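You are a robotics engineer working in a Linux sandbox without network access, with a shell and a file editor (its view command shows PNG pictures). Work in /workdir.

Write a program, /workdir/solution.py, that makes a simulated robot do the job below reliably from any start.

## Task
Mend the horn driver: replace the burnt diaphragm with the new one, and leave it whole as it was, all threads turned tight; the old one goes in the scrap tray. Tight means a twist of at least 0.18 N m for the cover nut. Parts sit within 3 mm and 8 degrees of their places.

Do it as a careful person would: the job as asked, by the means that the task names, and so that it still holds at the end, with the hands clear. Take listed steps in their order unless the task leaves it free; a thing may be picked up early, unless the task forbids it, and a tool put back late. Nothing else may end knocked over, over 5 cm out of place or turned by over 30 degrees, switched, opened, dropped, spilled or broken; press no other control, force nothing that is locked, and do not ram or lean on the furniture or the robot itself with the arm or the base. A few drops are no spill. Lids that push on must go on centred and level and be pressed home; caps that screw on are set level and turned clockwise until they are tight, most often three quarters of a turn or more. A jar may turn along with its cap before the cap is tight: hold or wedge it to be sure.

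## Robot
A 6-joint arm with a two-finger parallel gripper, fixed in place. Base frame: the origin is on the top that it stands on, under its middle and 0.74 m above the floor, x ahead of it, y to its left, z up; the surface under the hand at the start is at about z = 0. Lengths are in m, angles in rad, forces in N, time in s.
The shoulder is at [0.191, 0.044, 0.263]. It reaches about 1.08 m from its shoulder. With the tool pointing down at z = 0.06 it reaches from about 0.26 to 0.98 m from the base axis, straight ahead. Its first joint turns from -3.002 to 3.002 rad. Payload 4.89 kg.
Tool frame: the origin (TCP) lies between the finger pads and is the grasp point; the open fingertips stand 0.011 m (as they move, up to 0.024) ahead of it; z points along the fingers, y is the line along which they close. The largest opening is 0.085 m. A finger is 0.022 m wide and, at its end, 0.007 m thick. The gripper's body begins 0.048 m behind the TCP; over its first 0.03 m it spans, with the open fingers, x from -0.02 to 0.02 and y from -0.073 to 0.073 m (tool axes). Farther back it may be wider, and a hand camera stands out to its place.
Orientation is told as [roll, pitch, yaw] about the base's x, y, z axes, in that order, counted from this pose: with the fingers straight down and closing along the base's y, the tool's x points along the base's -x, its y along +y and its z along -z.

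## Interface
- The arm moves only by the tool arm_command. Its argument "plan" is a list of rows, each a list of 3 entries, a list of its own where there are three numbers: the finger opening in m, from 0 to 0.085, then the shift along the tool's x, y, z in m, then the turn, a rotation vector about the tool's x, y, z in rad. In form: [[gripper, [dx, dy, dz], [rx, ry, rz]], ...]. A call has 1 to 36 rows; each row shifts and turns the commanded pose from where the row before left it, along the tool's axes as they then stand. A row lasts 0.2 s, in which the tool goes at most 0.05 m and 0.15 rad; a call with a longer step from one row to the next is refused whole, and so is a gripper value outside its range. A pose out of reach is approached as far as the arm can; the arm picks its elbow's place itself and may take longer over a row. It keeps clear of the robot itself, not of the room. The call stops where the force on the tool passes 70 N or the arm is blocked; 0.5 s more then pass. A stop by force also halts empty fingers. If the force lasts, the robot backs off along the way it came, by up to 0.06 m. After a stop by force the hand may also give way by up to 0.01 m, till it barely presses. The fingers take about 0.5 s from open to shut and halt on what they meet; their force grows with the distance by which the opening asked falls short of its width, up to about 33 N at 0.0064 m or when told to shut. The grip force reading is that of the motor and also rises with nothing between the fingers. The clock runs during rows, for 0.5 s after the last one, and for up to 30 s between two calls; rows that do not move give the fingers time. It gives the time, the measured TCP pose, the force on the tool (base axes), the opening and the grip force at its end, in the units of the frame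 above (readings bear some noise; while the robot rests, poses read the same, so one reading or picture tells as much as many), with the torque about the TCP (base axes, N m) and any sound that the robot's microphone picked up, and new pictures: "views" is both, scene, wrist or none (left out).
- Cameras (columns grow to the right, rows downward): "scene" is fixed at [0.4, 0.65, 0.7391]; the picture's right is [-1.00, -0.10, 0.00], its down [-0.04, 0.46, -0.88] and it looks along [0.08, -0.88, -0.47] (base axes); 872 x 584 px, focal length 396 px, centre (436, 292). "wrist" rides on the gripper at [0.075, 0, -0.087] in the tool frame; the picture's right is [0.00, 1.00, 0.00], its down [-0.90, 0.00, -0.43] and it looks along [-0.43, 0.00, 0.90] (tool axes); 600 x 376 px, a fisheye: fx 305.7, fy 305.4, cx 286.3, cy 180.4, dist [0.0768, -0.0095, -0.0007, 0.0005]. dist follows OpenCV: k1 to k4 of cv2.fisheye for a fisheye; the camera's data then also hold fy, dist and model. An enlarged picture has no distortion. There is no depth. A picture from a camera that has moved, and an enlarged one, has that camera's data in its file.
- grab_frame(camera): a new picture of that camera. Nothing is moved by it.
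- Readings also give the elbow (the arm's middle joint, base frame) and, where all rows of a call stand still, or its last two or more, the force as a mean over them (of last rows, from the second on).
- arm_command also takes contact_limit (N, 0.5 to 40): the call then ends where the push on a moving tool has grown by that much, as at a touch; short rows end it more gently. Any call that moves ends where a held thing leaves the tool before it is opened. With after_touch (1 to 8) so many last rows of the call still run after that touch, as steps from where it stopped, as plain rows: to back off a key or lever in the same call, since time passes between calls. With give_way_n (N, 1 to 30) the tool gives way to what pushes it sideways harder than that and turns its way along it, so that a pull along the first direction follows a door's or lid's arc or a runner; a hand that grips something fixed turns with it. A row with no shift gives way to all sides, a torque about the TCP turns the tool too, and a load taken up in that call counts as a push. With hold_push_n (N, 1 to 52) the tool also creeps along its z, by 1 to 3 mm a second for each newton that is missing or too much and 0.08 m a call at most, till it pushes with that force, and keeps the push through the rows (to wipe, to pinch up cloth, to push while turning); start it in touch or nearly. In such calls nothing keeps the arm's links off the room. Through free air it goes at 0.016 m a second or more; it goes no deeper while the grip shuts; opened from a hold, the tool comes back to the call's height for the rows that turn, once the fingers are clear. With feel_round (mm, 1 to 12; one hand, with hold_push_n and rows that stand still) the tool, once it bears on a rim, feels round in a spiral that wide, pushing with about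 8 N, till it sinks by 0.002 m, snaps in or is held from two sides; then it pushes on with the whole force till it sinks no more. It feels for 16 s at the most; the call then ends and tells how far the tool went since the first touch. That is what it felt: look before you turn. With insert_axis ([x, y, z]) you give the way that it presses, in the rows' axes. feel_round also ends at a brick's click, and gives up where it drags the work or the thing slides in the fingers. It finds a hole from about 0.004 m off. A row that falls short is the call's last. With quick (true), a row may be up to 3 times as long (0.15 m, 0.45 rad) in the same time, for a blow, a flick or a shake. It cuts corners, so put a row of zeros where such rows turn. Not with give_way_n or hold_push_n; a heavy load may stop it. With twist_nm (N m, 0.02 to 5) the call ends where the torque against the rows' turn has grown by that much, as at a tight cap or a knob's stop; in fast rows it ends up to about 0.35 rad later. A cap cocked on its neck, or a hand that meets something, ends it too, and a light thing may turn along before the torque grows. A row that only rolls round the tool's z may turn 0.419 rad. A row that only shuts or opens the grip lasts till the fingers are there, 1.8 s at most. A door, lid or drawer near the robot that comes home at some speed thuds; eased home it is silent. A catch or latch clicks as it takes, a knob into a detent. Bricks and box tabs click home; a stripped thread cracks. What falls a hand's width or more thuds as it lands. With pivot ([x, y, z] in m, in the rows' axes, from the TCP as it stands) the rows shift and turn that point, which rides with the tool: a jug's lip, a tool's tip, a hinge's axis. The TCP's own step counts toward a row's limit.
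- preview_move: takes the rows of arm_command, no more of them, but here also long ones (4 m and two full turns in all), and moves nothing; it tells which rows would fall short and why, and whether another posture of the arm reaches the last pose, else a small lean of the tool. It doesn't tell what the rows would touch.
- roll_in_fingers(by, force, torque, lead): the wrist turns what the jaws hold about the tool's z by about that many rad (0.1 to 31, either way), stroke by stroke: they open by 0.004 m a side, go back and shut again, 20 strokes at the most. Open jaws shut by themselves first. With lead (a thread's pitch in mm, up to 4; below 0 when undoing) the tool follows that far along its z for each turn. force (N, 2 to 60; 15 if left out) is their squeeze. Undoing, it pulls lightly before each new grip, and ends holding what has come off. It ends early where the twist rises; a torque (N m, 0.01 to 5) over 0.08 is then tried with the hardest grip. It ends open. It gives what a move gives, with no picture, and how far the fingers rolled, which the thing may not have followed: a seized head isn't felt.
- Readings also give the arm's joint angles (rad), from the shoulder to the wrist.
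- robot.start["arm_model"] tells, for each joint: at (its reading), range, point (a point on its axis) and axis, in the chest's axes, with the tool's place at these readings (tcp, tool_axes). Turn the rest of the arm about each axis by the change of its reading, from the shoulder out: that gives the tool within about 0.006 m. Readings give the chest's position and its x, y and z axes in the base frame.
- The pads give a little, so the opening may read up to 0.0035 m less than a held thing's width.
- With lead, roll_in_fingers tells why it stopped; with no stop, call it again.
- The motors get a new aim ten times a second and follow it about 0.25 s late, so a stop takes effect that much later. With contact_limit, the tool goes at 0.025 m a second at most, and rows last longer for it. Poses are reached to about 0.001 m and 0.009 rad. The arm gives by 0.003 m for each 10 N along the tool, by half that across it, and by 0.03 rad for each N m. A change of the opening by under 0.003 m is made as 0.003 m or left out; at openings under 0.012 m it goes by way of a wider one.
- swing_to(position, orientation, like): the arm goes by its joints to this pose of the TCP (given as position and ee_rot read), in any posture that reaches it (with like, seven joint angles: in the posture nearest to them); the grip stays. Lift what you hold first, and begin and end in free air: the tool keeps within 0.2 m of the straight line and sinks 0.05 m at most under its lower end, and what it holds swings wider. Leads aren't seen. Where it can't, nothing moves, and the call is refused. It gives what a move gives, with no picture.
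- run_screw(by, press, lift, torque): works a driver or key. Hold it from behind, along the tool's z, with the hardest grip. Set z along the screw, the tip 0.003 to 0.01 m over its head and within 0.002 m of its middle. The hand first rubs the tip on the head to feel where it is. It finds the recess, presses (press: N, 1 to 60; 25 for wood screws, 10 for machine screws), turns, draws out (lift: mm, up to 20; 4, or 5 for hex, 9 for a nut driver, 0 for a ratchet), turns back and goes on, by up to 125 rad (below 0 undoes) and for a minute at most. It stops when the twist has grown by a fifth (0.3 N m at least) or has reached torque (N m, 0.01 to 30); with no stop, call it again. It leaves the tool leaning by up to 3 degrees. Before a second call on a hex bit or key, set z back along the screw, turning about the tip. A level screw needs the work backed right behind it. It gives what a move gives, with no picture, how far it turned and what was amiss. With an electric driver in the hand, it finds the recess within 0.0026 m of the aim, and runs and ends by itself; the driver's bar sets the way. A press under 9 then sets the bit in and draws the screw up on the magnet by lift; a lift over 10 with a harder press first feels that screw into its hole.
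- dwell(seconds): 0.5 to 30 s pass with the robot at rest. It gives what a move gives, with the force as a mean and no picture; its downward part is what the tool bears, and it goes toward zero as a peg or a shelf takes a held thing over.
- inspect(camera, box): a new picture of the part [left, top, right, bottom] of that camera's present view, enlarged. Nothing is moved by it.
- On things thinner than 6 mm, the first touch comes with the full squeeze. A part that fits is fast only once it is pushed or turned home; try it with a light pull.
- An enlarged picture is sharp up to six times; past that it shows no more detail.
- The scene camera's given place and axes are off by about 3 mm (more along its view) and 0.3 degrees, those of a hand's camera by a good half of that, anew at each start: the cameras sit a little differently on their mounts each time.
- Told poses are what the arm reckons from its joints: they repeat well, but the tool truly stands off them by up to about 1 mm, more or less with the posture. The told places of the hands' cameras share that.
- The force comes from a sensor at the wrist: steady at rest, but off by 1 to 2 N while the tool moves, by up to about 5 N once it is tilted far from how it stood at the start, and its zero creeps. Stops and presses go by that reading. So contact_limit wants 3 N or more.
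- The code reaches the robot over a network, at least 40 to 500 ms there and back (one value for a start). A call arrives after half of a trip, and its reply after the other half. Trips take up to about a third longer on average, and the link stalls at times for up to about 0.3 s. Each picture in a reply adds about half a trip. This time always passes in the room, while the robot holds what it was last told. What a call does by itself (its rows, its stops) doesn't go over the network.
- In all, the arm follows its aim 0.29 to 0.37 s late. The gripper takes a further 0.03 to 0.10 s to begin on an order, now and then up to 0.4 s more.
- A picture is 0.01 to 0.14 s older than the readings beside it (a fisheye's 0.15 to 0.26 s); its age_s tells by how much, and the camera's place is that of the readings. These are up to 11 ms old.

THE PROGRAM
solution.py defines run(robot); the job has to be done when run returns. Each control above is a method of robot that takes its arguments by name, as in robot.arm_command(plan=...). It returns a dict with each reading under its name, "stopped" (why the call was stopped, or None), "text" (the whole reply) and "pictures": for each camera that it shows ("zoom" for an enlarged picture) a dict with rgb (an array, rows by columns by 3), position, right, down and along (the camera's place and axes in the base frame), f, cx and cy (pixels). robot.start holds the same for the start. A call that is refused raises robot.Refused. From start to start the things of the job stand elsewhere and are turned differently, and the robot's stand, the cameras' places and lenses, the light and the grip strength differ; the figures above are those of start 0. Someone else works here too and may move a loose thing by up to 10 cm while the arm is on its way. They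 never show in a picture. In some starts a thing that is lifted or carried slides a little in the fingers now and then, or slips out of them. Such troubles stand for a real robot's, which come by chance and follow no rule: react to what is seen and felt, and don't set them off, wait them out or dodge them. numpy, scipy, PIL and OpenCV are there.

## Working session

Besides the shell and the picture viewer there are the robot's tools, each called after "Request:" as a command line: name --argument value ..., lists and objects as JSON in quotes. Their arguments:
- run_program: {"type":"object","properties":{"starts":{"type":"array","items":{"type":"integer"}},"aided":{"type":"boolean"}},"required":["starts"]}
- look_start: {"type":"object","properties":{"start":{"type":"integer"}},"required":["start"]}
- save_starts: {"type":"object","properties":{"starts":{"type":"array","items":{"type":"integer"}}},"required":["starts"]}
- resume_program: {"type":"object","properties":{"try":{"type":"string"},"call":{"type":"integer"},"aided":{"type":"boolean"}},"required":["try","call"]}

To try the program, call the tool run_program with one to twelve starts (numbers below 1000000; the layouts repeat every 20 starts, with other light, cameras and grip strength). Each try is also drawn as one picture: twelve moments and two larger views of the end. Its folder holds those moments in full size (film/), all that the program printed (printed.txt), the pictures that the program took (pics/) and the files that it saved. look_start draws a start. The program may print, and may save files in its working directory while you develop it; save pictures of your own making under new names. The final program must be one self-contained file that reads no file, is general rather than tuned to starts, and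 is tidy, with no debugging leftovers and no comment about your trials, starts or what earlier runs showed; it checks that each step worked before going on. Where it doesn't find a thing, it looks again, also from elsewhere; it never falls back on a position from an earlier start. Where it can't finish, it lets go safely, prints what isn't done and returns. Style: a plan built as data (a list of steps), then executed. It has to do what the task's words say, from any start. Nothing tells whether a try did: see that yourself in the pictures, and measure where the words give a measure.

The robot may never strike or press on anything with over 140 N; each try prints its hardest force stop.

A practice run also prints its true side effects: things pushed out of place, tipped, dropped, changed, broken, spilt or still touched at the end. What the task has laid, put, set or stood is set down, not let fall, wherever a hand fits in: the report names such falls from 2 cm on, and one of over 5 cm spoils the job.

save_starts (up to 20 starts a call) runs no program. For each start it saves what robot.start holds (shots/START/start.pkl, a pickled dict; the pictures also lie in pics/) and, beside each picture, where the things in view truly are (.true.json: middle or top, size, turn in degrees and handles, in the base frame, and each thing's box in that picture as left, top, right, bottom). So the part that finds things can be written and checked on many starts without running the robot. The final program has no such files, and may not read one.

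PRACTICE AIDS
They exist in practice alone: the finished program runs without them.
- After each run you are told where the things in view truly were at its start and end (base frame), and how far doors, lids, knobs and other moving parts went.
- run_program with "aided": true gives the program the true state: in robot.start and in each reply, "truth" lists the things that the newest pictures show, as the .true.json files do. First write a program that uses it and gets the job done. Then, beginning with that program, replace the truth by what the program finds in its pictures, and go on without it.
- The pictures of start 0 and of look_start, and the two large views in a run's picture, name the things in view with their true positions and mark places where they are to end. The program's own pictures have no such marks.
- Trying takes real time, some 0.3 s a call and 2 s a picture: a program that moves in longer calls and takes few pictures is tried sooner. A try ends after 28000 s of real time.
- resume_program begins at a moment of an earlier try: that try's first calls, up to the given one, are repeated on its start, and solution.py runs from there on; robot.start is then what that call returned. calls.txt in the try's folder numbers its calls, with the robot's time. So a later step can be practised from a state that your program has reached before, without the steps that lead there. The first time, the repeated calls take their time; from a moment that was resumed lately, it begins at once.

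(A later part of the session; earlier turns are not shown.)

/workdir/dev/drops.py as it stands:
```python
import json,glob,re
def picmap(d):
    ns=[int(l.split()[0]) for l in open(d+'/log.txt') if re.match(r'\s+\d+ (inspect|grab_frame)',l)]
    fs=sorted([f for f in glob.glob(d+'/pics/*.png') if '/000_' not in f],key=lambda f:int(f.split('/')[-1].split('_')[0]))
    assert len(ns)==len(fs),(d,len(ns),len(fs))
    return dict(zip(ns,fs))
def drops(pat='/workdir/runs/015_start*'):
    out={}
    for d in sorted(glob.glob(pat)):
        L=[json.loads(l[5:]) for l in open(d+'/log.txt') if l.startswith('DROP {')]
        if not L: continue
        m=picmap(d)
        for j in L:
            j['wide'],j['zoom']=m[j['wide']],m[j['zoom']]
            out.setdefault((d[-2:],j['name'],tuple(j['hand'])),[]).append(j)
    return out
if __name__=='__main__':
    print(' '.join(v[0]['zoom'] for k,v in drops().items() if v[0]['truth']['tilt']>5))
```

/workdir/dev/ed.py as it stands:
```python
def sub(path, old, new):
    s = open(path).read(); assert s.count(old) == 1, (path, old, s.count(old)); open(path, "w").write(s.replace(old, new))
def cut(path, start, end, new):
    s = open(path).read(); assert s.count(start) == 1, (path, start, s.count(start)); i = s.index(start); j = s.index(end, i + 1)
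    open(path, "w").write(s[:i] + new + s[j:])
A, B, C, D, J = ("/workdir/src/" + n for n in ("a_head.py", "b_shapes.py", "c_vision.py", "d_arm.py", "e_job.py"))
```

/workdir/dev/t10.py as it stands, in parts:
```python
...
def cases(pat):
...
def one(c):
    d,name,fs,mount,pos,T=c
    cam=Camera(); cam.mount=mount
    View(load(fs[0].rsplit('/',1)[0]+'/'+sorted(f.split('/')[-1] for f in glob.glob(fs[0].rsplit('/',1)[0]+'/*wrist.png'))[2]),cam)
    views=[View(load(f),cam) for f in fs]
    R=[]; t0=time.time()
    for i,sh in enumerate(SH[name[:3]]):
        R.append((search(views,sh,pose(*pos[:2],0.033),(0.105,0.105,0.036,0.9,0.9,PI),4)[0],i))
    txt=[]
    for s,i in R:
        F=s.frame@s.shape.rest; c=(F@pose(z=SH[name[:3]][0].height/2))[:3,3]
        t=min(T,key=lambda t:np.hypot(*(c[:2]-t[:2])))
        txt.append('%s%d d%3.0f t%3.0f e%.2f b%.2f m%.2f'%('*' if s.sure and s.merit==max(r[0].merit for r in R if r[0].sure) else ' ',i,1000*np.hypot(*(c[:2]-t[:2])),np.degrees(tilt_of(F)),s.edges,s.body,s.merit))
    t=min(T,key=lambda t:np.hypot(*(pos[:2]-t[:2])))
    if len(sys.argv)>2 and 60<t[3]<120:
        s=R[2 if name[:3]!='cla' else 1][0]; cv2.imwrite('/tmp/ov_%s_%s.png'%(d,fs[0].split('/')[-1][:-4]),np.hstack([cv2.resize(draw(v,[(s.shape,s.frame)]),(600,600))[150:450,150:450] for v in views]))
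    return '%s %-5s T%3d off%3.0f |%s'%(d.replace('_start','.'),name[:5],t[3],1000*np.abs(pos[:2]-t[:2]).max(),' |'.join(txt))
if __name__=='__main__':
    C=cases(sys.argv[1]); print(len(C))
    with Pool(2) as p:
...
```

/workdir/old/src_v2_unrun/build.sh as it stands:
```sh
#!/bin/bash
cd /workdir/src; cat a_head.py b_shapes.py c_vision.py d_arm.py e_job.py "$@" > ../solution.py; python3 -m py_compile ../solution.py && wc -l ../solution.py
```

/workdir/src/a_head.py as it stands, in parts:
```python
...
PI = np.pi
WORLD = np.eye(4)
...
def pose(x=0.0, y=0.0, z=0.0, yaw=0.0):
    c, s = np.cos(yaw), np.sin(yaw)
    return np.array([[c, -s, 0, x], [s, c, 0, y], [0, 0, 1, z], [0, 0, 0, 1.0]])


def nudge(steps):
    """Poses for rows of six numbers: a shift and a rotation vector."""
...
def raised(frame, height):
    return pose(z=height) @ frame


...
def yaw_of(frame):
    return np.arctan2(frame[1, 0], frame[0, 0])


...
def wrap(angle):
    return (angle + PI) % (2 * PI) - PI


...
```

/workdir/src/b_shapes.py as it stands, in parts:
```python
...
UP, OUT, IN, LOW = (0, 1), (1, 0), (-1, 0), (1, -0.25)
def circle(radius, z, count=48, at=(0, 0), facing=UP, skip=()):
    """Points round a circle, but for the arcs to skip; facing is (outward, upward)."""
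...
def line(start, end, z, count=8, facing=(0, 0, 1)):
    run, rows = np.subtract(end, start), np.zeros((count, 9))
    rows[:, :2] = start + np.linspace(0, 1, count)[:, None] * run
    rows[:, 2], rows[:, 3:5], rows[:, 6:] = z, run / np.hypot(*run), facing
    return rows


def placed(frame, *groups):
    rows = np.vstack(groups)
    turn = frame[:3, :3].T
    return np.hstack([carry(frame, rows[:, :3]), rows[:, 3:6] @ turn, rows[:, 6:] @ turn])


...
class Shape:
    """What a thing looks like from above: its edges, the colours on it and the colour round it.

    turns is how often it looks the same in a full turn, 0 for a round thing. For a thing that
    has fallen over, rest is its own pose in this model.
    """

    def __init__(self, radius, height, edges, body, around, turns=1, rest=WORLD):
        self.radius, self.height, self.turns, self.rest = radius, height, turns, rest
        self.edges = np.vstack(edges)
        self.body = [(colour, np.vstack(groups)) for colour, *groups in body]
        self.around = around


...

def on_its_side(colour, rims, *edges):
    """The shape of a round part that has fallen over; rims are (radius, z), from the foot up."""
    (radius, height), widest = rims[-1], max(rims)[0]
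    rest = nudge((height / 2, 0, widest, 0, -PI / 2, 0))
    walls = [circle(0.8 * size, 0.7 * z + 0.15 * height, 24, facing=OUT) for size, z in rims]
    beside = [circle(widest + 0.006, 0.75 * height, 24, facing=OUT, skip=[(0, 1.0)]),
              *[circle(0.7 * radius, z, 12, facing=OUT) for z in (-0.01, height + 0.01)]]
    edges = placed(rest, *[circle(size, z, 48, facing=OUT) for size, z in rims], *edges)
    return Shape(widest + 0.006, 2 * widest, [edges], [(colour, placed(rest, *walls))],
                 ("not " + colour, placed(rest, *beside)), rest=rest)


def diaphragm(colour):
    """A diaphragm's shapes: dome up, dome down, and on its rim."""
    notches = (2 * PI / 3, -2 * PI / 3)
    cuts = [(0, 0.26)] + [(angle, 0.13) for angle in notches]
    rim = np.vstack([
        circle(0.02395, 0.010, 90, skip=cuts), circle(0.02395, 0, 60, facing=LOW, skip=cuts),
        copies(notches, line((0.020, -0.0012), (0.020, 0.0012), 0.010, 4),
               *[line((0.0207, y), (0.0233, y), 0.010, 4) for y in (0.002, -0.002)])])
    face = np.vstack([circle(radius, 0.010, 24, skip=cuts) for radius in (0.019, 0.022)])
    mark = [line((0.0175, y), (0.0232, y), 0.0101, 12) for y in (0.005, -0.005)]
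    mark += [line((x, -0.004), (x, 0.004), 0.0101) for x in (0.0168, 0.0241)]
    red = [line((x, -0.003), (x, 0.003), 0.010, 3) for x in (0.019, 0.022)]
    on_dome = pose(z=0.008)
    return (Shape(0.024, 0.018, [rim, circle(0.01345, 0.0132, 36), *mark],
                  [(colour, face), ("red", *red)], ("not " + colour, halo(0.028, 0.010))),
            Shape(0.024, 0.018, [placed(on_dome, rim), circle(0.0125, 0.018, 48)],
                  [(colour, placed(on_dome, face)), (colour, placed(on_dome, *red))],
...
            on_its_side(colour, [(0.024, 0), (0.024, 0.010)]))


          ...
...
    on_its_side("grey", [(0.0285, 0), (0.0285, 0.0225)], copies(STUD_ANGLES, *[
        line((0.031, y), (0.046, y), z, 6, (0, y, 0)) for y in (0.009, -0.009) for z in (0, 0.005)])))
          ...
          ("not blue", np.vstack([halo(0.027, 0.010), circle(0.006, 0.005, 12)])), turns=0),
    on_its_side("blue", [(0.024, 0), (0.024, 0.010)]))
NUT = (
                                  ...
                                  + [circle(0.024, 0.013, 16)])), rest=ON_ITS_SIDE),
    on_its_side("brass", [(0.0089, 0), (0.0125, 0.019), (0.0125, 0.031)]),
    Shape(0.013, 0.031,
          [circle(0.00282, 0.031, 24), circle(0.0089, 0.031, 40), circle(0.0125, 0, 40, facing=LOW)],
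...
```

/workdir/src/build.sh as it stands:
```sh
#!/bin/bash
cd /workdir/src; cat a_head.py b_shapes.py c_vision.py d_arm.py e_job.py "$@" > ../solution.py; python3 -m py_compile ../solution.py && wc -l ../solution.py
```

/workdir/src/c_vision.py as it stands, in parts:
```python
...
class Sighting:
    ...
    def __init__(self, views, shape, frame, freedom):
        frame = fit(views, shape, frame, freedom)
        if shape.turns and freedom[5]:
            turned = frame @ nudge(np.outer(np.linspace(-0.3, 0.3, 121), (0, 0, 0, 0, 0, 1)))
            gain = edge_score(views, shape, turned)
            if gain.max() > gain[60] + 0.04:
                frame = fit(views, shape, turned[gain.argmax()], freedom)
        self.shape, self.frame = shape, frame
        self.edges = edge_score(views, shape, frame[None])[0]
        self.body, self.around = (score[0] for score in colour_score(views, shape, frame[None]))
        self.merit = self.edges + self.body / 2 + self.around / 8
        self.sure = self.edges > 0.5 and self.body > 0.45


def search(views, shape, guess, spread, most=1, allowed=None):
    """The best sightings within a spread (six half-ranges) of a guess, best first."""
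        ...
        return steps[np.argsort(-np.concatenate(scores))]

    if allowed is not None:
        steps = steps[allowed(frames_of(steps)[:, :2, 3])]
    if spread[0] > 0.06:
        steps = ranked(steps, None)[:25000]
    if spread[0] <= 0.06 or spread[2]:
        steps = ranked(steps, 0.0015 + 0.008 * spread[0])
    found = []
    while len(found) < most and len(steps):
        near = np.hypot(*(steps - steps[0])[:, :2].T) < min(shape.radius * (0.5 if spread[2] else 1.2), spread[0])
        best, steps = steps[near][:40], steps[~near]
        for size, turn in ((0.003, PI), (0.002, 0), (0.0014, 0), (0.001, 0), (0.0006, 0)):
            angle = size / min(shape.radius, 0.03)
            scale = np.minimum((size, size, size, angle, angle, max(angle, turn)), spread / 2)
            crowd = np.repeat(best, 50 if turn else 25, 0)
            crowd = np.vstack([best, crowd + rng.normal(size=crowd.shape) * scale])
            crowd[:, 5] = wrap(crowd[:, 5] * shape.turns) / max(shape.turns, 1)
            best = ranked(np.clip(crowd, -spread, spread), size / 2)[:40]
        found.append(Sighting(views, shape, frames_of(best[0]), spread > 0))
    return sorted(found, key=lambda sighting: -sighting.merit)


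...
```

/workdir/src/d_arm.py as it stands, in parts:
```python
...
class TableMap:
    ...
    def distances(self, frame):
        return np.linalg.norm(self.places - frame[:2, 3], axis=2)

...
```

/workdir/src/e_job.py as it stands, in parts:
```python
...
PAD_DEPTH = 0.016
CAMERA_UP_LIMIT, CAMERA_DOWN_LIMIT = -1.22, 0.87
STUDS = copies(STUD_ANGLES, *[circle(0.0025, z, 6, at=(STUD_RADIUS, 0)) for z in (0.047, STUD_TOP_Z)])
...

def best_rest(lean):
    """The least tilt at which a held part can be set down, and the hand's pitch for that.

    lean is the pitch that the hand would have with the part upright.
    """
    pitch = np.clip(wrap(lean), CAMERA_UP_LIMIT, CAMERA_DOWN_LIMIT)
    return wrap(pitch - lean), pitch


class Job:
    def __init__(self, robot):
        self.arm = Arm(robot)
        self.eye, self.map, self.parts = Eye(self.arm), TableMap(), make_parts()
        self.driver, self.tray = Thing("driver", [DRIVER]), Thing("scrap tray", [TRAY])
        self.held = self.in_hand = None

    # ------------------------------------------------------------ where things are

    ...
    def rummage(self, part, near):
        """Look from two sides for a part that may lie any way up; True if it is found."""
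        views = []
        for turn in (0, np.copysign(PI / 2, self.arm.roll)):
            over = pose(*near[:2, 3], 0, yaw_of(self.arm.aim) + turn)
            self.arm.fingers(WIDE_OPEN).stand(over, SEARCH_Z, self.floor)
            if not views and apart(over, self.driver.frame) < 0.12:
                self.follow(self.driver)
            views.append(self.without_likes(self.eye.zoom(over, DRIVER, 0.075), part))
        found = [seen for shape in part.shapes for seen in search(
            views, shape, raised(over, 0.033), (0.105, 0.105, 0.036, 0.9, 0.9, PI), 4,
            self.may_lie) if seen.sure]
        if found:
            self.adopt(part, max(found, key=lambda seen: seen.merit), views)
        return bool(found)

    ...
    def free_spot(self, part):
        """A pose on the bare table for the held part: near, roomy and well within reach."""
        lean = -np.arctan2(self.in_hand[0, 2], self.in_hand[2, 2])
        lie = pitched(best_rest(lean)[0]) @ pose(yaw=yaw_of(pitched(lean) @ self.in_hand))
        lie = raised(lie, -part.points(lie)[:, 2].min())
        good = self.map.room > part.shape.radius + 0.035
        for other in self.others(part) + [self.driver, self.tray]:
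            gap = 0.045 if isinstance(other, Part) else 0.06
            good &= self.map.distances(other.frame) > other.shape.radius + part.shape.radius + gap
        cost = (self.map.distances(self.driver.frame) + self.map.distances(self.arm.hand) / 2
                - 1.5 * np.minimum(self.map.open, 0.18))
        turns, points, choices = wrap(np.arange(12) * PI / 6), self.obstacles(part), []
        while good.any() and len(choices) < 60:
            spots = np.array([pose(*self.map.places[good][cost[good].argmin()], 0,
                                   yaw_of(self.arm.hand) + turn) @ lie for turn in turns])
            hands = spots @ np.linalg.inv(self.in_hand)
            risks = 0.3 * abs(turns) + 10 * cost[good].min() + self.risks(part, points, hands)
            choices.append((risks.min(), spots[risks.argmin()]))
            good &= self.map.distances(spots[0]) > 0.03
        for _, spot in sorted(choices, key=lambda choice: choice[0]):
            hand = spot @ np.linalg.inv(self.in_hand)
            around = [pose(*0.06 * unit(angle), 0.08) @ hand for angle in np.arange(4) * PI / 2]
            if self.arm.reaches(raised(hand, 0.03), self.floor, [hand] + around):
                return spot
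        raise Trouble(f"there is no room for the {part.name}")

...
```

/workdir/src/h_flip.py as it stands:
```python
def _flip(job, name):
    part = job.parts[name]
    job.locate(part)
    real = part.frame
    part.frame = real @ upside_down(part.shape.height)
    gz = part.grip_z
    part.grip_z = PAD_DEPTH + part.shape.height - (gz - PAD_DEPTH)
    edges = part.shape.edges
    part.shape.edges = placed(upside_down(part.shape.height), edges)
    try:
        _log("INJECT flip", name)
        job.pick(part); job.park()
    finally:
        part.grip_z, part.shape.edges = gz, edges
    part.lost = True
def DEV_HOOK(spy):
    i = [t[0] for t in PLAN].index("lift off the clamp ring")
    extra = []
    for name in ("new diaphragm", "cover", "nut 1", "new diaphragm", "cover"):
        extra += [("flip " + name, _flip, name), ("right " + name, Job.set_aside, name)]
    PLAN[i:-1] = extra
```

View /tmp/g.png

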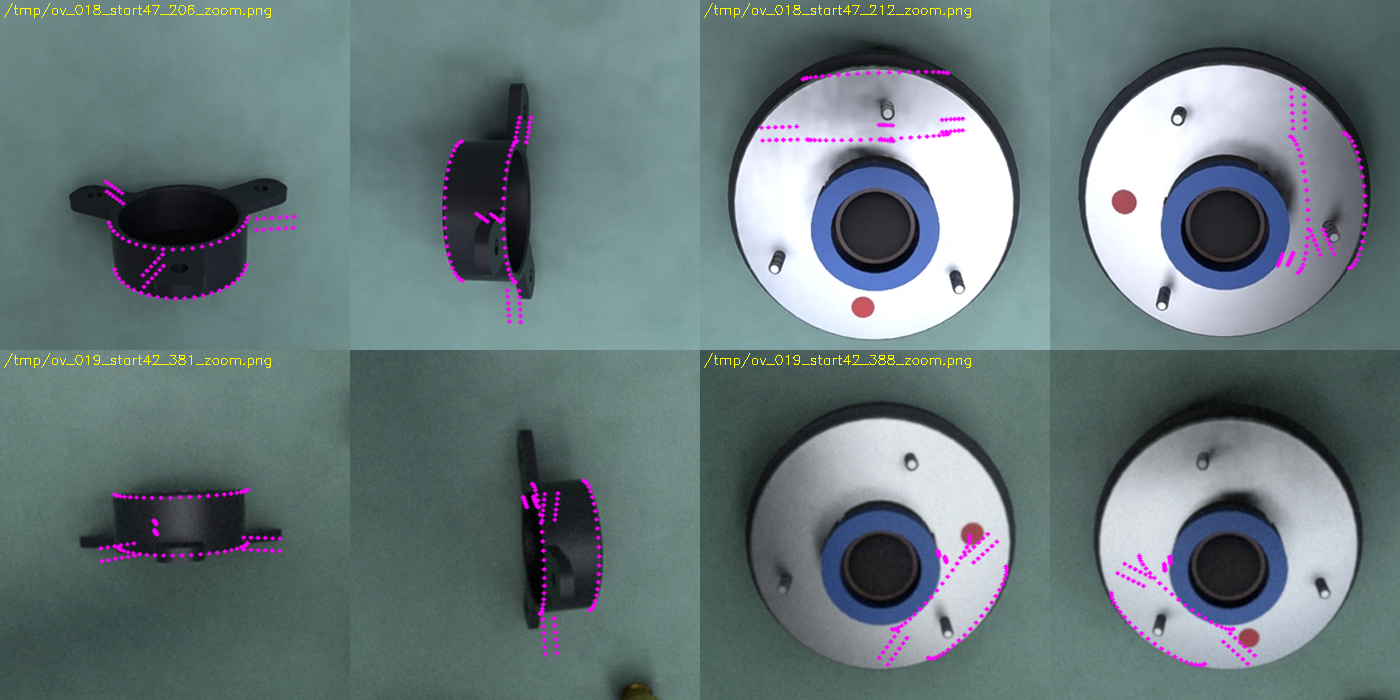

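```bash
cd /workdir; python3 - <<'E'
import sys; sys.path.insert(0, "dev")
from ed import *
cut(B, "def on_its_side(", "def diaphragm(", '''def on_edge(colour, radius, height, *edges):
    """The shape of a round, flat part that stands on its rim."""
    rest, sides = nudge((-height / 2, 0, radius, 0, PI / 2, 0)), (radius + 0.006, -radius - 0.006)
    rims = [circle(radius, z, facing=OUT) for z in (0, height)]
    wall = [circle(0.8 * radius, share * height, 24, facing=OUT) for share in (0.3, 0.7)]
    beside = [line((0, y), (height / 2, y), radius, 4) for y in sides]
    beside += [line((x, -0.01), (x, 0.01), 1.5 * radius, 4) for x in sides]
    return Shape(radius, 2 * radius, [placed(rest, *rims, *edges)], [(colour, placed(rest, *wall))],
                 ("table", np.vstack(beside)), rest=rest, sway=0.25)


''')
sub(B, "on_its_side(colour, [(0.024, 0), (0.024, 0.010)])", "on_edge(colour, 0.024, 0.010)")
sub(B, """on_its_side("blue", [(0.024, 0), (0.024, 0.010)])""", """on_edge("blue", 0.024, 0.010)""")
sub(B, """on_its_side("grey", [(0.0285, 0), (0.0285, 0.0225)], copies""", """on_edge("grey", 0.0285, 0.0225, copies""")
sub(B, """    on_its_side("brass", [(0.0089, 0), (0.0125, 0.019), (0.0125, 0.031)]),
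""", "")
sub(B, """    has fallen over, rest is its own pose in this model.
""", """    has fallen over, rest is its own pose in this model. sway is how far it may lean.
""")
sub(B, """turns=1, rest=WORLD):
        self.radius, self.height, self.turns, self.rest = radius, height, turns, rest
""", """turns=1, rest=WORLD, sway=0.9):
        self.radius, self.height, self.turns = radius, height, turns
        self.rest, self.sway = rest, sway
""")
sub(J, """            views, shape, raised(over, 0.033), (0.105, 0.105, 0.036, 0.9, 0.9, PI), 4,
            self.may_lie) if seen.sure]""", """            views, shape, raised(over, 0.04 * shape.sway ** 2),
            (0.105, 0.105, 0.04 * shape.sway ** 2 + 0.004, shape.sway, shape.sway, PI), 4,
            self.may_lie) if seen.sure]""")
sub("dev/t10.py", "pose(*pos[:2],0.033),(0.105,0.105,0.036,0.9,0.9,PI)", "pose(*pos[:2],0.04*sh.sway**2),(0.105,0.105,0.04*sh.sway**2+0.004,sh.sway,sh.sway,PI)")
sub("dev/t10.py", "C=cases(sys.argv[1]);", "C=[c for c in cases(sys.argv[1]) if not c[1].startswith('nut')];")
E
rm -f /tmp/ov_*; timeout 570 python3 dev/t10.py '/workdir/runs/01[789]_start*' 1 > /tmp/t10.txt; awk -F'|' '{print $1 "|" $NF}' /tmp/t10.txt; ls /tmp/ov_*
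```

```text
51|51
018.42 burnt T 14 off 52 | 2 d152 t 71 e0.75 b0.07 m0.81
018.42 new d T  0 off 39 | 2 d111 t 97 e0.52 b1.00 m1.06
018.45 clamp T180 off 24 | 1 d  1 t115 e0.58 b0.91 m1.14
018.45 burnt T 11 off 67 | 2 d 11 t 70 e0.46 b0.83 m0.89
018.45 burnt T180 off 54 | 2 d  1 t 76 e0.35 b0.93 m0.91
018.47 cover T  6 off 79 | 2 d 42 t105 e0.53 b0.93 m1.03
018.47 cover T180 off 83 | 2 d151 t 80 e0.37 b1.00 m0.90
018.47 cover T100 off 16 |*2 d  3 t101 e0.78 b0.88 m1.35
018.47 cover T100 off173 | 2 d154 t 85 e0.41 b1.00 m0.95
018.50 clamp T  0 off 47 | 1 d  2 t 66 e0.53 b1.00 m1.13
018.51 clamp T180 off 22 | 1 d 12 t101 e0.34 b0.58 m0.74
018.51 clamp T135 off 32 | 1 d  1 t 92 e0.38 b0.89 m0.92
018.54 cover T  0 off 34 | 2 d 47 t 93 e0.37 b0.97 m0.89
018.54 clamp T  0 off 60 | 1 d  0 t 63 e0.53 b1.00 m1.13
018.55 new d T  0 off 21 | 2 d  3 t 57 e0.54 b0.91 m1.09
018.55 cover T  0 off 66 | 2 d120 t 73 e0.35 b1.00 m0.89
018.58 clamp T 58 off 62 |*1 d  2 t 60 e0.63 b1.00 m1.26
019.42 new d T  0 off 64 | 2 d126 t106 e0.58 b0.89 m1.10
019.42 new d T  0 off  1 | 2 d  2 t 69 e0.42 b0.97 m1.00
019.42 new d T180 off 16 | 2 d  3 t 77 e0.42 b1.00 m1.01
019.42 new d T  0 off 13 | 2 d  7 t108 e0.45 b0.83 m0.96
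019.42 cover T180 off 10 | 2 d 10 t107 e0.20 b1.00 m0.78
019.42 cover T180 off 56 | 2 d 33 t 95 e0.27 b0.90 m0.80
019.42 cover T180 off  8 | 2 d 13 t102 e0.16 b1.00 m0.76
019.42 cover T180 off 50 | 2 d 14 t 92 e0.23 b1.00 m0.80
019.42 cover T180 off 10 | 2 d 16 t 88 e0.19 b1.00 m0.77
019.42 cover T180 off 52 | 2 d 34 t 91 e0.25 b0.94 m0.79
019.42 cover T180 off  9 | 2 d 29 t 96 e0.17 b1.00 m0.77
019.42 cover T180 off 26 | 2 d  9 t107 e0.15 b0.99 m0.74
019.42 cover T180 off 59 | 2 d 30 t 92 e0.23 b0.96 m0.79
019.42 cover T100 off 14 |*2 d  9 t100 e0.60 b1.00 m1.22
019.42 cover T100 off186 | 2 d215 t 83 e0.42 b1.00 m0.96
019.45 new d T  0 off 47 | 2 d 62 t108 e0.69 b0.90 m1.20
019.45 new d T  0 off  0 | 2 d 70 t 92 e0.58 b1.00 m1.14
019.45 new d T180 off 21 | 2 d115 t109 e0.67 b1.00 m1.21
019.45 new d T  0 off  3 | 2 d  3 t 74 e0.51 b1.00 m1.10
019.45 cover T100 off 14 |*2 d  8 t100 e0.77 b1.00 m1.39
019.45 cover T100 off177 | 2 d212 t 99 e0.36 b1.00 m0.89
019.45 cover T100 off370 | 2 d465 t 93 e0.48 b1.00 m1.01
019.45 cover T100 off432 | 2 d365 t 81 e0.57 b1.00 m1.10
019.47 new d T180 off 17 | 2 d 13 t100 e0.49 b1.00 m1.08
019.47 new d T  0 off  3 | 2 d109 t110 e0.69 b0.92 m1.18
019.47 cover T180 off 19 | 2 d 18 t105 e0.30 b1.00 m0.88
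019.47 cover T180 off 61 | 2 d 14 t 83 e0.34 b1.00 m0.89
019.47 cover T180 off  9 | 2 d 15 t100 e0.31 b1.00 m0.85
019.47 cover T180 off  6 | 2 d 25 t 84 e0.31 b0.99 m0.86
019.47 cover T180 off  5 | 2 d 18 t 81 e0.28 b1.00 m0.86
019.47 cover T180 off  4 | 2 d 15 t 81 e0.30 b1.00 m0.85
019.47 cover T180 off  4 | 2 d 16 t 82 e0.32 b1.00 m0.88
019.59 new d T 90 off 10 |*2 d  8 t 89 e0.73 b1.00 m1.36
019.59 new d T 90 off228 |*2 d289 t110 e0.64 b0.91 m1.16
/tmp/ov_018_start47_206_zoom.png
/tmp/ov_018_start47_212_zoom.png
/tmp/ov_019_start42_381_zoom.png
/tmp/ov_019_start42_388_zoom.png
/tmp/ov_019_start45_1494_zoom.png
/tmp/ov_019_start45_1508_zoom.png
/tmp/ov_019_start45_252_zoom.png
/tmp/ov_019_start45_259_zoom.png
/tmp/ov_019_start59_198_zoom.png
/tmp/ov_019_start59_206_zoom.png
```

```bash
cd /workdir; python3 - <<'E'
import sys; sys.path.insert(0, "dev")
from ed import *
sub(B, """    has fallen over, rest is its own pose in this model. sway is how far it may lean.
""", """    has fallen over, rest is its own pose in this model. A faint shape shows so little that it
    counts only where it stands free on the table.
""")
sub(B, "rest=WORLD, sway=0.9):", "rest=WORLD, faint=False):")
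sub(B, "self.rest, self.sway = rest, sway", "self.rest, self.faint = rest, faint")
sub(B, "rest=rest, sway=0.25)", "rest=rest, faint=True)")
sub(C, "self.sure = self.edges > 0.5 and self.body > 0.45", "self.sure = self.edges > 0.5 and self.body > 0.45 and self.around >= 0.75 * shape.faint")
cut(J, "        found = [seen for shape in part.shapes for seen in search(", "        if found:", """        found = []
        for shape in part.shapes:
            z, lean = (0.003, 0.25) if shape.faint else (0.033, 0.9)
            spread = (0.105, 0.105, z + 0.004, lean, lean, PI)
            found += [seen for seen in search(views, shape, raised(over, z), spread, 4, self.may_lie)
                      if seen.sure]
""")
cut(J, "def best_rest(lean):", "class Job:", '''def best_rest(lean):
    """The least tilt at which a held part can be set down, and the hand's pitch for that.

    lean is the pitch that the hand would have with the part upright. A part that would not
    settle on its foot is stood on its side, to be righted from there.
    """
    rest = wrap(np.clip(wrap(lean), CAMERA_UP_LIMIT, CAMERA_DOWN_LIMIT) - lean)
    if SETTLING_TILT < abs(rest) < PI / 2:
        rest = np.copysign(PI / 2, rest)
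    return rest, wrap(lean + rest)


''')
sub(J, "CAMERA_UP_LIMIT, CAMERA_DOWN_LIMIT = -1.22, 0.87", "CAMERA_UP_LIMIT, CAMERA_DOWN_LIMIT = -1.25, 0.87\nSETTLING_TILT = 1.07")
cut(J, "        while good.any() and len(choices) < 60:", "        for _, spot in sorted(", """        while good.any() and len(choices) < 150:
            spots = np.array([pose(*self.map.places[good][cost[good].argmin()], 0,
                                   yaw_of(self.arm.hand) + turn) @ lie for turn in turns])
            hands = spots @ np.linalg.inv(self.in_hand)
            risks = 0.3 * abs(turns) + 10 * cost[good].min() + self.risks(part, points, hands)
            choices += [(risks[index], spots[index]) for index in np.argsort(risks)[:3]]
            good &= self.map.distances(spots[0]) > 0.04
""")
sub("dev/t10.py", "pose(*pos[:2],0.04*sh.sway**2),(0.105,0.105,0.04*sh.sway**2+0.004,sh.sway,sh.sway,PI)", "pose(*pos[:2],0.003 if sh.faint else 0.033),(0.105,0.105,0.007,0.25,0.25,PI) if sh.faint else (0.105,0.105,0.037,0.9,0.9,PI)")
E
sed -i 's/for name in ("new diaphragm", "cover", "nut 1", "new diaphragm", "cover")/for name in ("cover", "nut 1", "new diaphragm", "cover")/' src/h_flip.py
cat >> src/h_flip.py <<'E'
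ATTEMPTS = 2
E
src/build.sh z_dev.py h_flip.py
```

```text
1506 ../solution.py
```

Request:
run_program --starts '[47,42,45,59]' --aided true

```text
start 47: the program ran to its end; ended at 834 s after 455 calls; force stops 0; side effects: none; picture: runs/020_start47/film.png
truly, at the start (base frame, m): new diaphragm middle [0.182, -0.768, 0.009], turned -65.0 degrees; driver cover middle [0.2, -0.55, 0.052], turned -90.0 degrees; cover nut middle [0.232, -0.55, 0.06], turned -90.0 degrees; cover nut middle [0.169, -0.514, 0.06], turned -90.0 degrees; cover nut middle [0.169, -0.586, 0.06], turned -90.0 degrees; scrap top [0.222, -0.304, 0.004], turned -88.0 degrees; driver leaflet middle [0.529, -0.527, 0.133], turned -84.0 degrees; scrap tray middle [0.222, -0.304, 0.015], turned -88.0 degrees; driver magnet middle [0.19, -0.55, 0.028], turned -90.0 degrees
truly, at the end (base frame, m): new diaphragm middle [0.319, -0.601, 0.009], turned -38.0 degrees; clamp ring middle [0.19, -0.55, 0.055], turned -90.0 degrees; driver cover middle [0.019, -0.567, 0.012], turned -56.0 degrees; cover nut middle [0.09, -0.639, 0.016], turned 9.0 degrees; cover nut middle [0.131, -0.43, 0.016], turned 107.0 degrees; cover nut middle [0.16, -0.68, 0.016], turned 107.0 degrees; burnt diaphragm middle [0.19, -0.55, 0.049], turned -90.0 degrees; scrap top [0.222, -0.304, 0.004], turned -88.0 degrees; driver magnet middle [0.19, -0.55, 0.028], turned -90.0 degrees; scrap tray middle [0.222, -0.304, 0.015], turned -88.0 degrees
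flip nut 1: the nut 1 is not between the fingers
The driver is mended and the burnt diaphragm is in the scrap tray.

start 42: the program ran to its end; ended at 852 s after 295 calls; force stops 0; side effects: none; picture: runs/020_start42/film.png
truly, at the start (base frame, m): new diaphragm middle [0.559, -0.481, 0.009], turned -5.0 degrees; driver cover middle [0.46, -0.389, 0.052], turned 135.0 degrees; cover nut middle [0.437, -0.412, 0.06], turned 135.0 degrees; cover nut middle [0.507, -0.393, 0.06], turned 135.0 degrees; cover nut middle [0.456, -0.341, 0.06], turned 135.0 degrees; scrap top [0.656, -0.672, 0.004], turned 175.0 degrees; driver magnet middle [0.467, -0.382, 0.028], turned 135.0 degrees
truly, at the end (base frame, m): new diaphragm middle [0.653, -0.392, 0.009], turned -155.0 degrees; clamp ring middle [0.467, -0.382, 0.055], turned 135.0 degrees; driver cover middle [0.328, -0.229, 0.012], turned 126.0 degrees; cover nut middle [0.45, -0.241, 0.016], turned 68.0 degrees; cover nut middle [0.589, -0.331, 0.016], turned 5.0 degrees; cover nut middle [0.519, -0.26, 0.016], turned 3.0 degrees; burnt diaphragm middle [0.467, -0.382, 0.049], turned 135.0 degrees; scrap top [0.656, -0.672, 0.004], turned 175.0 degrees; driver magnet middle [0.467, -0.381, 0.028], turned 135.0 degrees
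The driver is mended and the burnt diaphragm is in the scrap tray.

start 45: the program ran to its end; ended at 899 s after 342 calls; force stops 0; side effects: none; picture: runs/020_start45/film.png
truly, at the start (base frame, m): new diaphragm middle [0.519, -0.372, 0.009], turned -63.0 degrees; driver cover middle [0.6, -0.25, 0.052], turned -180.0 degrees; cover nut middle [0.6, -0.282, 0.06], turned -180.0 degrees; cover nut middle [0.636, -0.219, 0.06], turned -180.0 degrees; cover nut middle [0.564, -0.219, 0.06], turned -180.0 degrees; scrap top [0.921, -0.203, 0.004], turned 166.0 degrees
truly, at the end (base frame, m): new diaphragm middle [0.45, -0.289, 0.009], turned -22.0 degrees; clamp ring middle [0.6, -0.24, 0.055], turned -180.0 degrees; driver cover middle [0.462, -0.091, 0.012], turned -97.0 degrees; cover nut middle [0.609, -0.099, 0.016], turned 149.0 degrees; cover nut middle [0.69, -0.139, 0.016], turned 19.0 degrees; cover nut middle [0.47, -0.21, 0.016], turned 20.0 degrees; burnt diaphragm middle [0.6, -0.24, 0.049], turned -180.0 degrees; scrap top [0.921, -0.203, 0.004], turned 166.0 degrees; driver magnet middle [0.6, -0.24, 0.028], turned -180.0 degrees
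The driver is mended and the burnt diaphragm is in the scrap tray.

start 59: the program ran to its end; ended at 478 s after 176 calls; force stops 0; side effects: none; picture: runs/020_start59/film.png
truly, at the start (base frame, m): new diaphragm middle [0.129, -0.314, 0.009], turned -108.0 degrees; driver cover middle [0.25, -0.45, 0.052], turned -90.0 degrees; cover nut middle [0.282, -0.45, 0.06], turned -90.0 degrees; cover nut middle [0.219, -0.414, 0.06], turned -90.0 degrees; cover nut middle [0.219, -0.486, 0.06], turned -90.0 degrees; scrap top [0.263, -0.225, 0.004], turned -118.0 degrees; scrap tray middle [0.263, -0.225, 0.015], turned -118.0 degrees; driver leaflet middle [0.497, -0.485, 0.133], turned -99.0 degrees; parts bin middle [0.61, 0.11, 0.063], turned -86.0 degrees; driver magnet middle [0.24, -0.45, 0.028], turned -90.0 degrees
truly, at the end (base frame, m): new diaphragm middle [0.129, -0.314, 0.009], turned -108.0 degrees; clamp ring middle [0.24, -0.45, 0.055], turned -90.0 degrees; driver cover middle [0.128, -0.693, 0.012], turned -107.0 degrees; cover nut middle [0.2, -0.58, 0.016], turned 109.0 degrees; cover nut middle [0.1, -0.46, 0.016], turned 109.0 degrees; cover nut middle [0.14, -0.541, 0.016], turned 108.0 degrees; burnt diaphragm middle [0.24, -0.45, 0.049], turned -90.0 degrees; scrap top [0.263, -0.225, 0.004], turned -118.0 degrees; driver magnet middle [0.24, -0.45, 0.028], turned -90.0 degrees
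flip cover: the part left the fingers
flip cover: the fingers met something on the way to the cover
Not done: flip cover; right cover; flip nut 1; right nut 1; flip new diaphragm; right new diaphragm; flip cover; right cover.
```

```bash
cd /workdir; ls; ls src dev runs | head -120; wc -l src/*.py; cat src/build.sh
```

```text
__pycache__
dev
old
pics
runs
shots
solution.py
src
start0
dev:
brief.py
c1.py
drops.py
e1.py
e2.py
e3.py
e4.py
e5.py
e6.py
e7.py
e8.py
ed.py
lib0.py
m1.py
t1.py
t10.py
t2.py
t3.py
t4.py
t5.py
t6.py
t7.py
t8.py
t9.py
u.py
v.py

runs:
002_start4
003_start4
004_start4
005_start4
006_start4
007_start4
008_start1
008_start13
008_start16
008_start3
008_start8
008_start9
009_start4
010_start3
011_start17
011_start19
011_start3
012_start1
012_start3
013_start1
013_start3
014_start1
014_start19
014_start3
014_start4
015_start20
015_start22
015_start25
015_start26
015_start27
015_start30
015_start31
015_start32
016_start12
017_start1
017_start19
017_start26
017_start4
018_start42
018_start45
018_start47
018_start50
018_start51
018_start54
018_start55
018_start58
019_start42
019_start45
019_start47
019_start59
020_start42
020_start45
020_start47
020_start59

src:
a_head.py
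b_shapes.py
build.sh
c_vision.py
d_arm.py
e_job.py
h_drops.py
h_flip.py
h_inject.py
h_short.py
h_some.py
z_dev.py
   94 src/a_head.py
  166 src/b_shapes.py
  258 src/c_vision.py
  215 src/d_arm.py
  669 src/e_job.py
   29 src/h_drops.py
   22 src/h_flip.py
   28 src/h_inject.py
    1 src/h_short.py
    7 src/h_some.py
   82 src/z_dev.py
 1571 total
#!/bin/bash
cd /workdir/src; cat a_head.py b_shapes.py c_vision.py d_arm.py e_job.py "$@" > ../solution.py; python3 -m py_compile ../solution.py && wc -l ../solution.py
```

```bash
cd /workdir; cat src/a_head.py src/b_shapes.py
```

```text
"""Mend the horn driver: take it apart, scrap the burnt diaphragm, fit the new one, close it up.

Things are found by fitting models of their edges and colours to pictures. Poses are 4x4
matrices in the base frame. A part's origin is the middle of its foot, and its x axis points
to its red mark; the hand's heading is the side on which its camera stands.
"""
from contextlib import suppress

import cv2
import numpy as np
from scipy.optimize import least_squares
from scipy.spatial.transform import Rotation

PI = np.pi
WORLD = np.eye(4)

PLATE_Z = 0.040
STUD_TOP_Z = 0.055
STUD_RADIUS = 0.042
STUD_ANGLES = (PI, PI / 3, -PI / 3)
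NUT_SEAT_Z = 0.045
PITCH = 0.0008
TRAY_FLOOR_Z = 0.004


class Trouble(Exception):
    """A step did not go as it should; it may be tried again."""


class Slipped(Exception):
    """The held part has left the fingers."""


# ---------------------------------------------------------------- geometry

def pose(x=0.0, y=0.0, z=0.0, yaw=0.0):
    c, s = np.cos(yaw), np.sin(yaw)
    return np.array([[c, -s, 0, x], [s, c, 0, y], [0, 0, 1, z], [0, 0, 0, 1.0]])


def nudge(steps):
    """Poses for rows of six numbers: a shift and a rotation vector."""
    steps = np.asarray(steps, float)
    out = np.zeros(steps.shape[:-1] + (4, 4))
    out[..., :3, :3] = Rotation.from_rotvec(steps[..., 3:]).as_matrix()
    out[..., :3, 3] = steps[..., :3]
    out[..., 3, 3] = 1
    return out


def steps_of(frame):
    return np.r_[frame[:3, 3], Rotation.from_matrix(frame[:3, :3]).as_rotvec()]


def between(first, second):
    return np.linalg.inv(first) @ second


def carry(frame, points):
    return points @ np.swapaxes(frame[..., :3, :3], -1, -2) + frame[..., None, :3, 3]


def raised(frame, height):
    return pose(z=height) @ frame


def levelled(frame, z):
    return pose(*frame[:2, 3], z, yaw_of(frame))


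def pitched(angle):
    return nudge((0, 0, 0, 0, angle, 0))


def yaw_of(frame):
    return np.arctan2(frame[1, 0], frame[0, 0])


def tilt_of(frame):
    return np.arccos(np.clip(frame[2, 2], -1, 1))


def apart(first, second):
    return np.hypot(*(first[:2, 3] - second[:2, 3]))


def wrap(angle):
    return (angle + PI) % (2 * PI) - PI


def unit(angle):
    return np.stack([np.cos(angle), np.sin(angle)], -1)


# ---------------------------------------------------------------- models of the things
# A model's points are rows of nine numbers: the place, the way the edge runs there, and the
# way the point faces (it is seen only by a camera on that side).

UP, OUT, IN, LOW = (0, 1), (1, 0), (-1, 0), (1, -0.25)


def circle(radius, z, count=48, at=(0, 0), facing=UP, skip=()):
    """Points round a circle, but for the arcs to skip; facing is (outward, upward)."""
    angle = np.arange(count) * 2 * PI / count
    for middle, half in skip:
        angle = angle[np.abs(wrap(angle - middle)) > half]
    out, rows = unit(angle), np.zeros((len(angle), 9))
    rows[:, :2], rows[:, 2], rows[:, 3:5] = at + radius * out, z, unit(angle + PI / 2)
    rows[:, 6:8], rows[:, 8] = facing[0] * out, facing[1]
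    return rows


def line(start, end, z, count=8, facing=(0, 0, 1)):
    run, rows = np.subtract(end, start), np.zeros((count, 9))
    rows[:, :2] = start + np.linspace(0, 1, count)[:, None] * run
    rows[:, 2], rows[:, 3:5], rows[:, 6:] = z, run / np.hypot(*run), facing
    return rows


def placed(frame, *groups):
    rows = np.vstack(groups)
    turn = frame[:3, :3].T
    return np.hstack([carry(frame, rows[:, :3]), rows[:, 3:6] @ turn, rows[:, 6:] @ turn])


def copies(angles, *groups):
    return np.vstack([placed(pose(yaw=angle), *groups) for angle in angles])


def halo(radius, height, skip=()):
    """Points that show just outside the outline of an upright cylinder."""
    return np.vstack([circle(radius, 0, 24, facing=OUT, skip=skip),
                      circle(radius, height, 24, facing=IN, skip=skip)])


def outline(start, end, height, count=8):
    """The outline of an upright wall that has its outside to the right of start-to-end."""
    out = np.array([end[1] - start[1], start[0] - end[0], 0])
    return np.vstack([line(start, end, 0, count, out), line(start, end, height, count, -out)])


class Shape:
    """What a thing looks like from above: its edges, the colours on it and the colour round it.

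    turns is how often it looks the same in a full turn, 0 for a round thing. For a thing that
    has fallen over, rest is its own pose in this model. A faint shape shows so little that it
    counts only where it stands free on the table.
    """

    def __init__(self, radius, height, edges, body, around, turns=1, rest=WORLD, faint=False):
        self.radius, self.height, self.turns = radius, height, turns
        self.rest, self.faint = rest, faint
        self.edges = np.vstack(edges)
        self.body = [(colour, np.vstack(groups)) for colour, *groups in body]
        self.around = around


def upside_down(height):
    return nudge((0, 0, height, PI, 0, 0))


def on_edge(colour, radius, height, *edges):
    """The shape of a round, flat part that stands on its rim."""
    rest, sides = nudge((-height / 2, 0, radius, 0, PI / 2, 0)), (radius + 0.006, -radius - 0.006)
    rims = [circle(radius, z, facing=OUT) for z in (0, height)]
    wall = [circle(0.8 * radius, share * height, 24, facing=OUT) for share in (0.3, 0.7)]
    beside = [line((0, y), (height / 2, y), radius, 4) for y in sides]
    beside += [line((x, -0.01), (x, 0.01), 1.5 * radius, 4) for x in sides]
    return Shape(radius, 2 * radius, [placed(rest, *rims, *edges)], [(colour, placed(rest, *wall))],
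                 ("table", np.vstack(beside)), rest=rest, faint=True)


def diaphragm(colour):
    """A diaphragm's shapes: dome up, dome down, and on its rim."""
    notches = (2 * PI / 3, -2 * PI / 3)
    cuts = [(0, 0.26)] + [(angle, 0.13) for angle in notches]
    rim = np.vstack([
        circle(0.02395, 0.010, 90, skip=cuts), circle(0.02395, 0, 60, facing=LOW, skip=cuts),
        copies(notches, line((0.020, -0.0012), (0.020, 0.0012), 0.010, 4),
               *[line((0.0207, y), (0.0233, y), 0.010, 4) for y in (0.002, -0.002)])])
    face = np.vstack([circle(radius, 0.010, 24, skip=cuts) for radius in (0.019, 0.022)])
    mark = [line((0.0175, y), (0.0232, y), 0.0101, 12) for y in (0.005, -0.005)]
    mark += [line((x, -0.004), (x, 0.004), 0.0101) for x in (0.0168, 0.0241)]
    red = [line((x, -0.003), (x, 0.003), 0.010, 3) for x in (0.019, 0.022)]
    on_dome = pose(z=0.008)
    return (Shape(0.024, 0.018, [rim, circle(0.01345, 0.0132, 36), *mark],
                  [(colour, face), ("red", *red)], ("not " + colour, halo(0.028, 0.010))),
            Shape(0.024, 0.018, [placed(on_dome, rim), circle(0.0125, 0.018, 48)],
                  [(colour, placed(on_dome, face)), (colour, placed(on_dome, *red))],
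                  ("not " + colour, placed(on_dome, halo(0.028, 0.010))), rest=upside_down(0.018)),
            on_edge(colour, 0.024, 0.010))


def ears(z):
    return copies(STUD_ANGLES, *[line((0.034, y), (0.048, y), z, 4) for y in (0.006, -0.006)])


EARS = [(angle, 0.42) for angle in STUD_ANGLES]
DOT = circle(0.005, 0.0402, 32, at=(0.040, 0))
PLATE_COLOURS = [("grey", circle(0.049, PLATE_Z, 36, skip=EARS)),
                 ("red", circle(0.0025, PLATE_Z, 6, at=(0.040, 0)))]
COVER_RINGS = np.vstack([circle(0.01195, 0.0243, 32), circle(0.019, 0.0243, 48)])
EAR_EDGES = copies(STUD_ANGLES, outline((0.046, 0.009), (0.034, 0.009), 0.005),
                   outline((0.034, -0.009), (0.046, -0.009), 0.005),
                   circle(0.00305, 0.005, 12, at=(STUD_RADIUS, 0)))
NUT_TOP = np.vstack([circle(0.00282, 0.031, 24), circle(0.012, 0.031, 40)])
ON_ITS_SIDE = nudge((0.0155, 0, 0.013, 0, -PI / 2, 0))

DRIVER = Shape(0.06, PLATE_Z, [circle(0.0554, PLATE_Z, 96), DOT], PLATE_COLOURS,
               ("table", halo(0.072, PLATE_Z)))
WHOLE_DRIVER = Shape(
    0.06, 0.076,
    [DOT, placed(pose(z=PLATE_Z), COVER_RINGS), circle(0.0554, PLATE_Z, 60, skip=EARS),
     copies(STUD_ANGLES, placed(pose(STUD_RADIUS, 0, NUT_SEAT_Z), NUT_TOP))],
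    PLATE_COLOURS + [("grey", circle(0.008, 0.064, 6), circle(0.018, 0.064, 12)),
                     ("brass", copies(STUD_ANGLES, circle(0.007, 0.072, 8, at=(STUD_RADIUS, 0))))],
    ("table", halo(0.078, 0.05)))
TRAY = Shape(
    0.07, 0.03,
    [copies((0, PI), line((0.065, -0.045), (0.065, 0.045), 0.03, 20),
            line((-0.055, 0.055), (0.055, 0.055), 0.03, 20))],
    [("red", copies((0, PI), *[line((-0.058, y), (0.058, y), 0.03) for y in (0.03, 0.048)]))],
    ("not red", copies((0, PI), outline((0.074, -0.05), (0.074, 0.05), 0.03),
                       outline((0.06, 0.064), (-0.06, 0.064), 0.03))), turns=2)
COVER = (
    Shape(0.053, 0.024, [COVER_RINGS, circle(0.0285, 0.0225, 40), EAR_EDGES],
          [("grey", circle(0.01, 0.024, 8), circle(0.024, 0.024, 20)), ("grey", ears(0.005))],
          ("not grey", halo(0.036, 0.024, EARS)), turns=3),
    Shape(0.053, 0.024,
          [circle(0.0258, 0.024, 60), circle(0.0285, 0.024, 60, skip=EARS),
           placed(pose(z=0.019), EAR_EDGES)],
          [("grey", circle(0.01, 0.024, 8), circle(0.024, 0.024, 20)), ("grey", ears(0.024))],
          ("not grey", halo(0.036, 0.024, EARS)), turns=3, rest=upside_down(0.024)),
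    on_edge("grey", 0.0285, 0.0225, copies(STUD_ANGLES, *[
        line((0.031, y), (0.046, y), z, 6, (0, y, 0)) for y in (0.009, -0.009) for z in (0, 0.005)])))
RING = (
    Shape(0.024, 0.010,
          [circle(0.02395, 0.010, 72), circle(0.01645, 0.010, 60), circle(0.02395, 0, 48, facing=LOW)],
          [("blue", circle(0.018, 0.010, 20), circle(0.022, 0.010, 20))],
          ("not blue", np.vstack([halo(0.027, 0.010), circle(0.006, 0.005, 12)])), turns=0),
    on_edge("blue", 0.024, 0.010))
NUT = (
    Shape(0.013, 0.031, [NUT_TOP, circle(0.0089, 0, 32, facing=LOW)],
          [("brass", circle(0.006, 0.031, 10), circle(0.010, 0.031, 16))],
          ("not brass", halo(0.017, 0.031)), turns=0),
    Shape(0.019, 0.026,
          [*[line((-0.014, y), (-0.005, y), 0.013) for y in (0.0127, -0.0127)],
           *[line((-0.001, y), (0.011, y), 0.013, 12) for y in (0.0072, -0.0072)],
           placed(ON_ITS_SIDE, *[circle(radius, z, 24, facing=OUT) for radius, z in (
               (0.0089, 0), (0.0125, 0.019), (0.0125, 0.031))])],
          [("brass", *[line((-0.013, y), (0.013, y), 0.017) for y in (0.004, -0.004)]),
           ("brass", line((-0.009, -0.01), (-0.009, 0.01), 0.017))],
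          ("not brass", np.vstack([line((0.002, y), (0.01, y), 0.013, 4) for y in (0.012, -0.012)]
                                  + [circle(0.024, 0.013, 16)])), rest=ON_ITS_SIDE),
    Shape(0.013, 0.031,
          [circle(0.00282, 0.031, 24), circle(0.0089, 0.031, 40), circle(0.0125, 0, 40, facing=LOW)],
          [("brass", circle(0.006, 0.031, 10), circle(0.010, 0.012, 16))],
          ("not brass", halo(0.017, 0.031)), turns=0, rest=upside_down(0.031)))
NEW_DIAPHRAGM, BURNT_DIAPHRAGM = diaphragm("grey"), diaphragm("brown")
```

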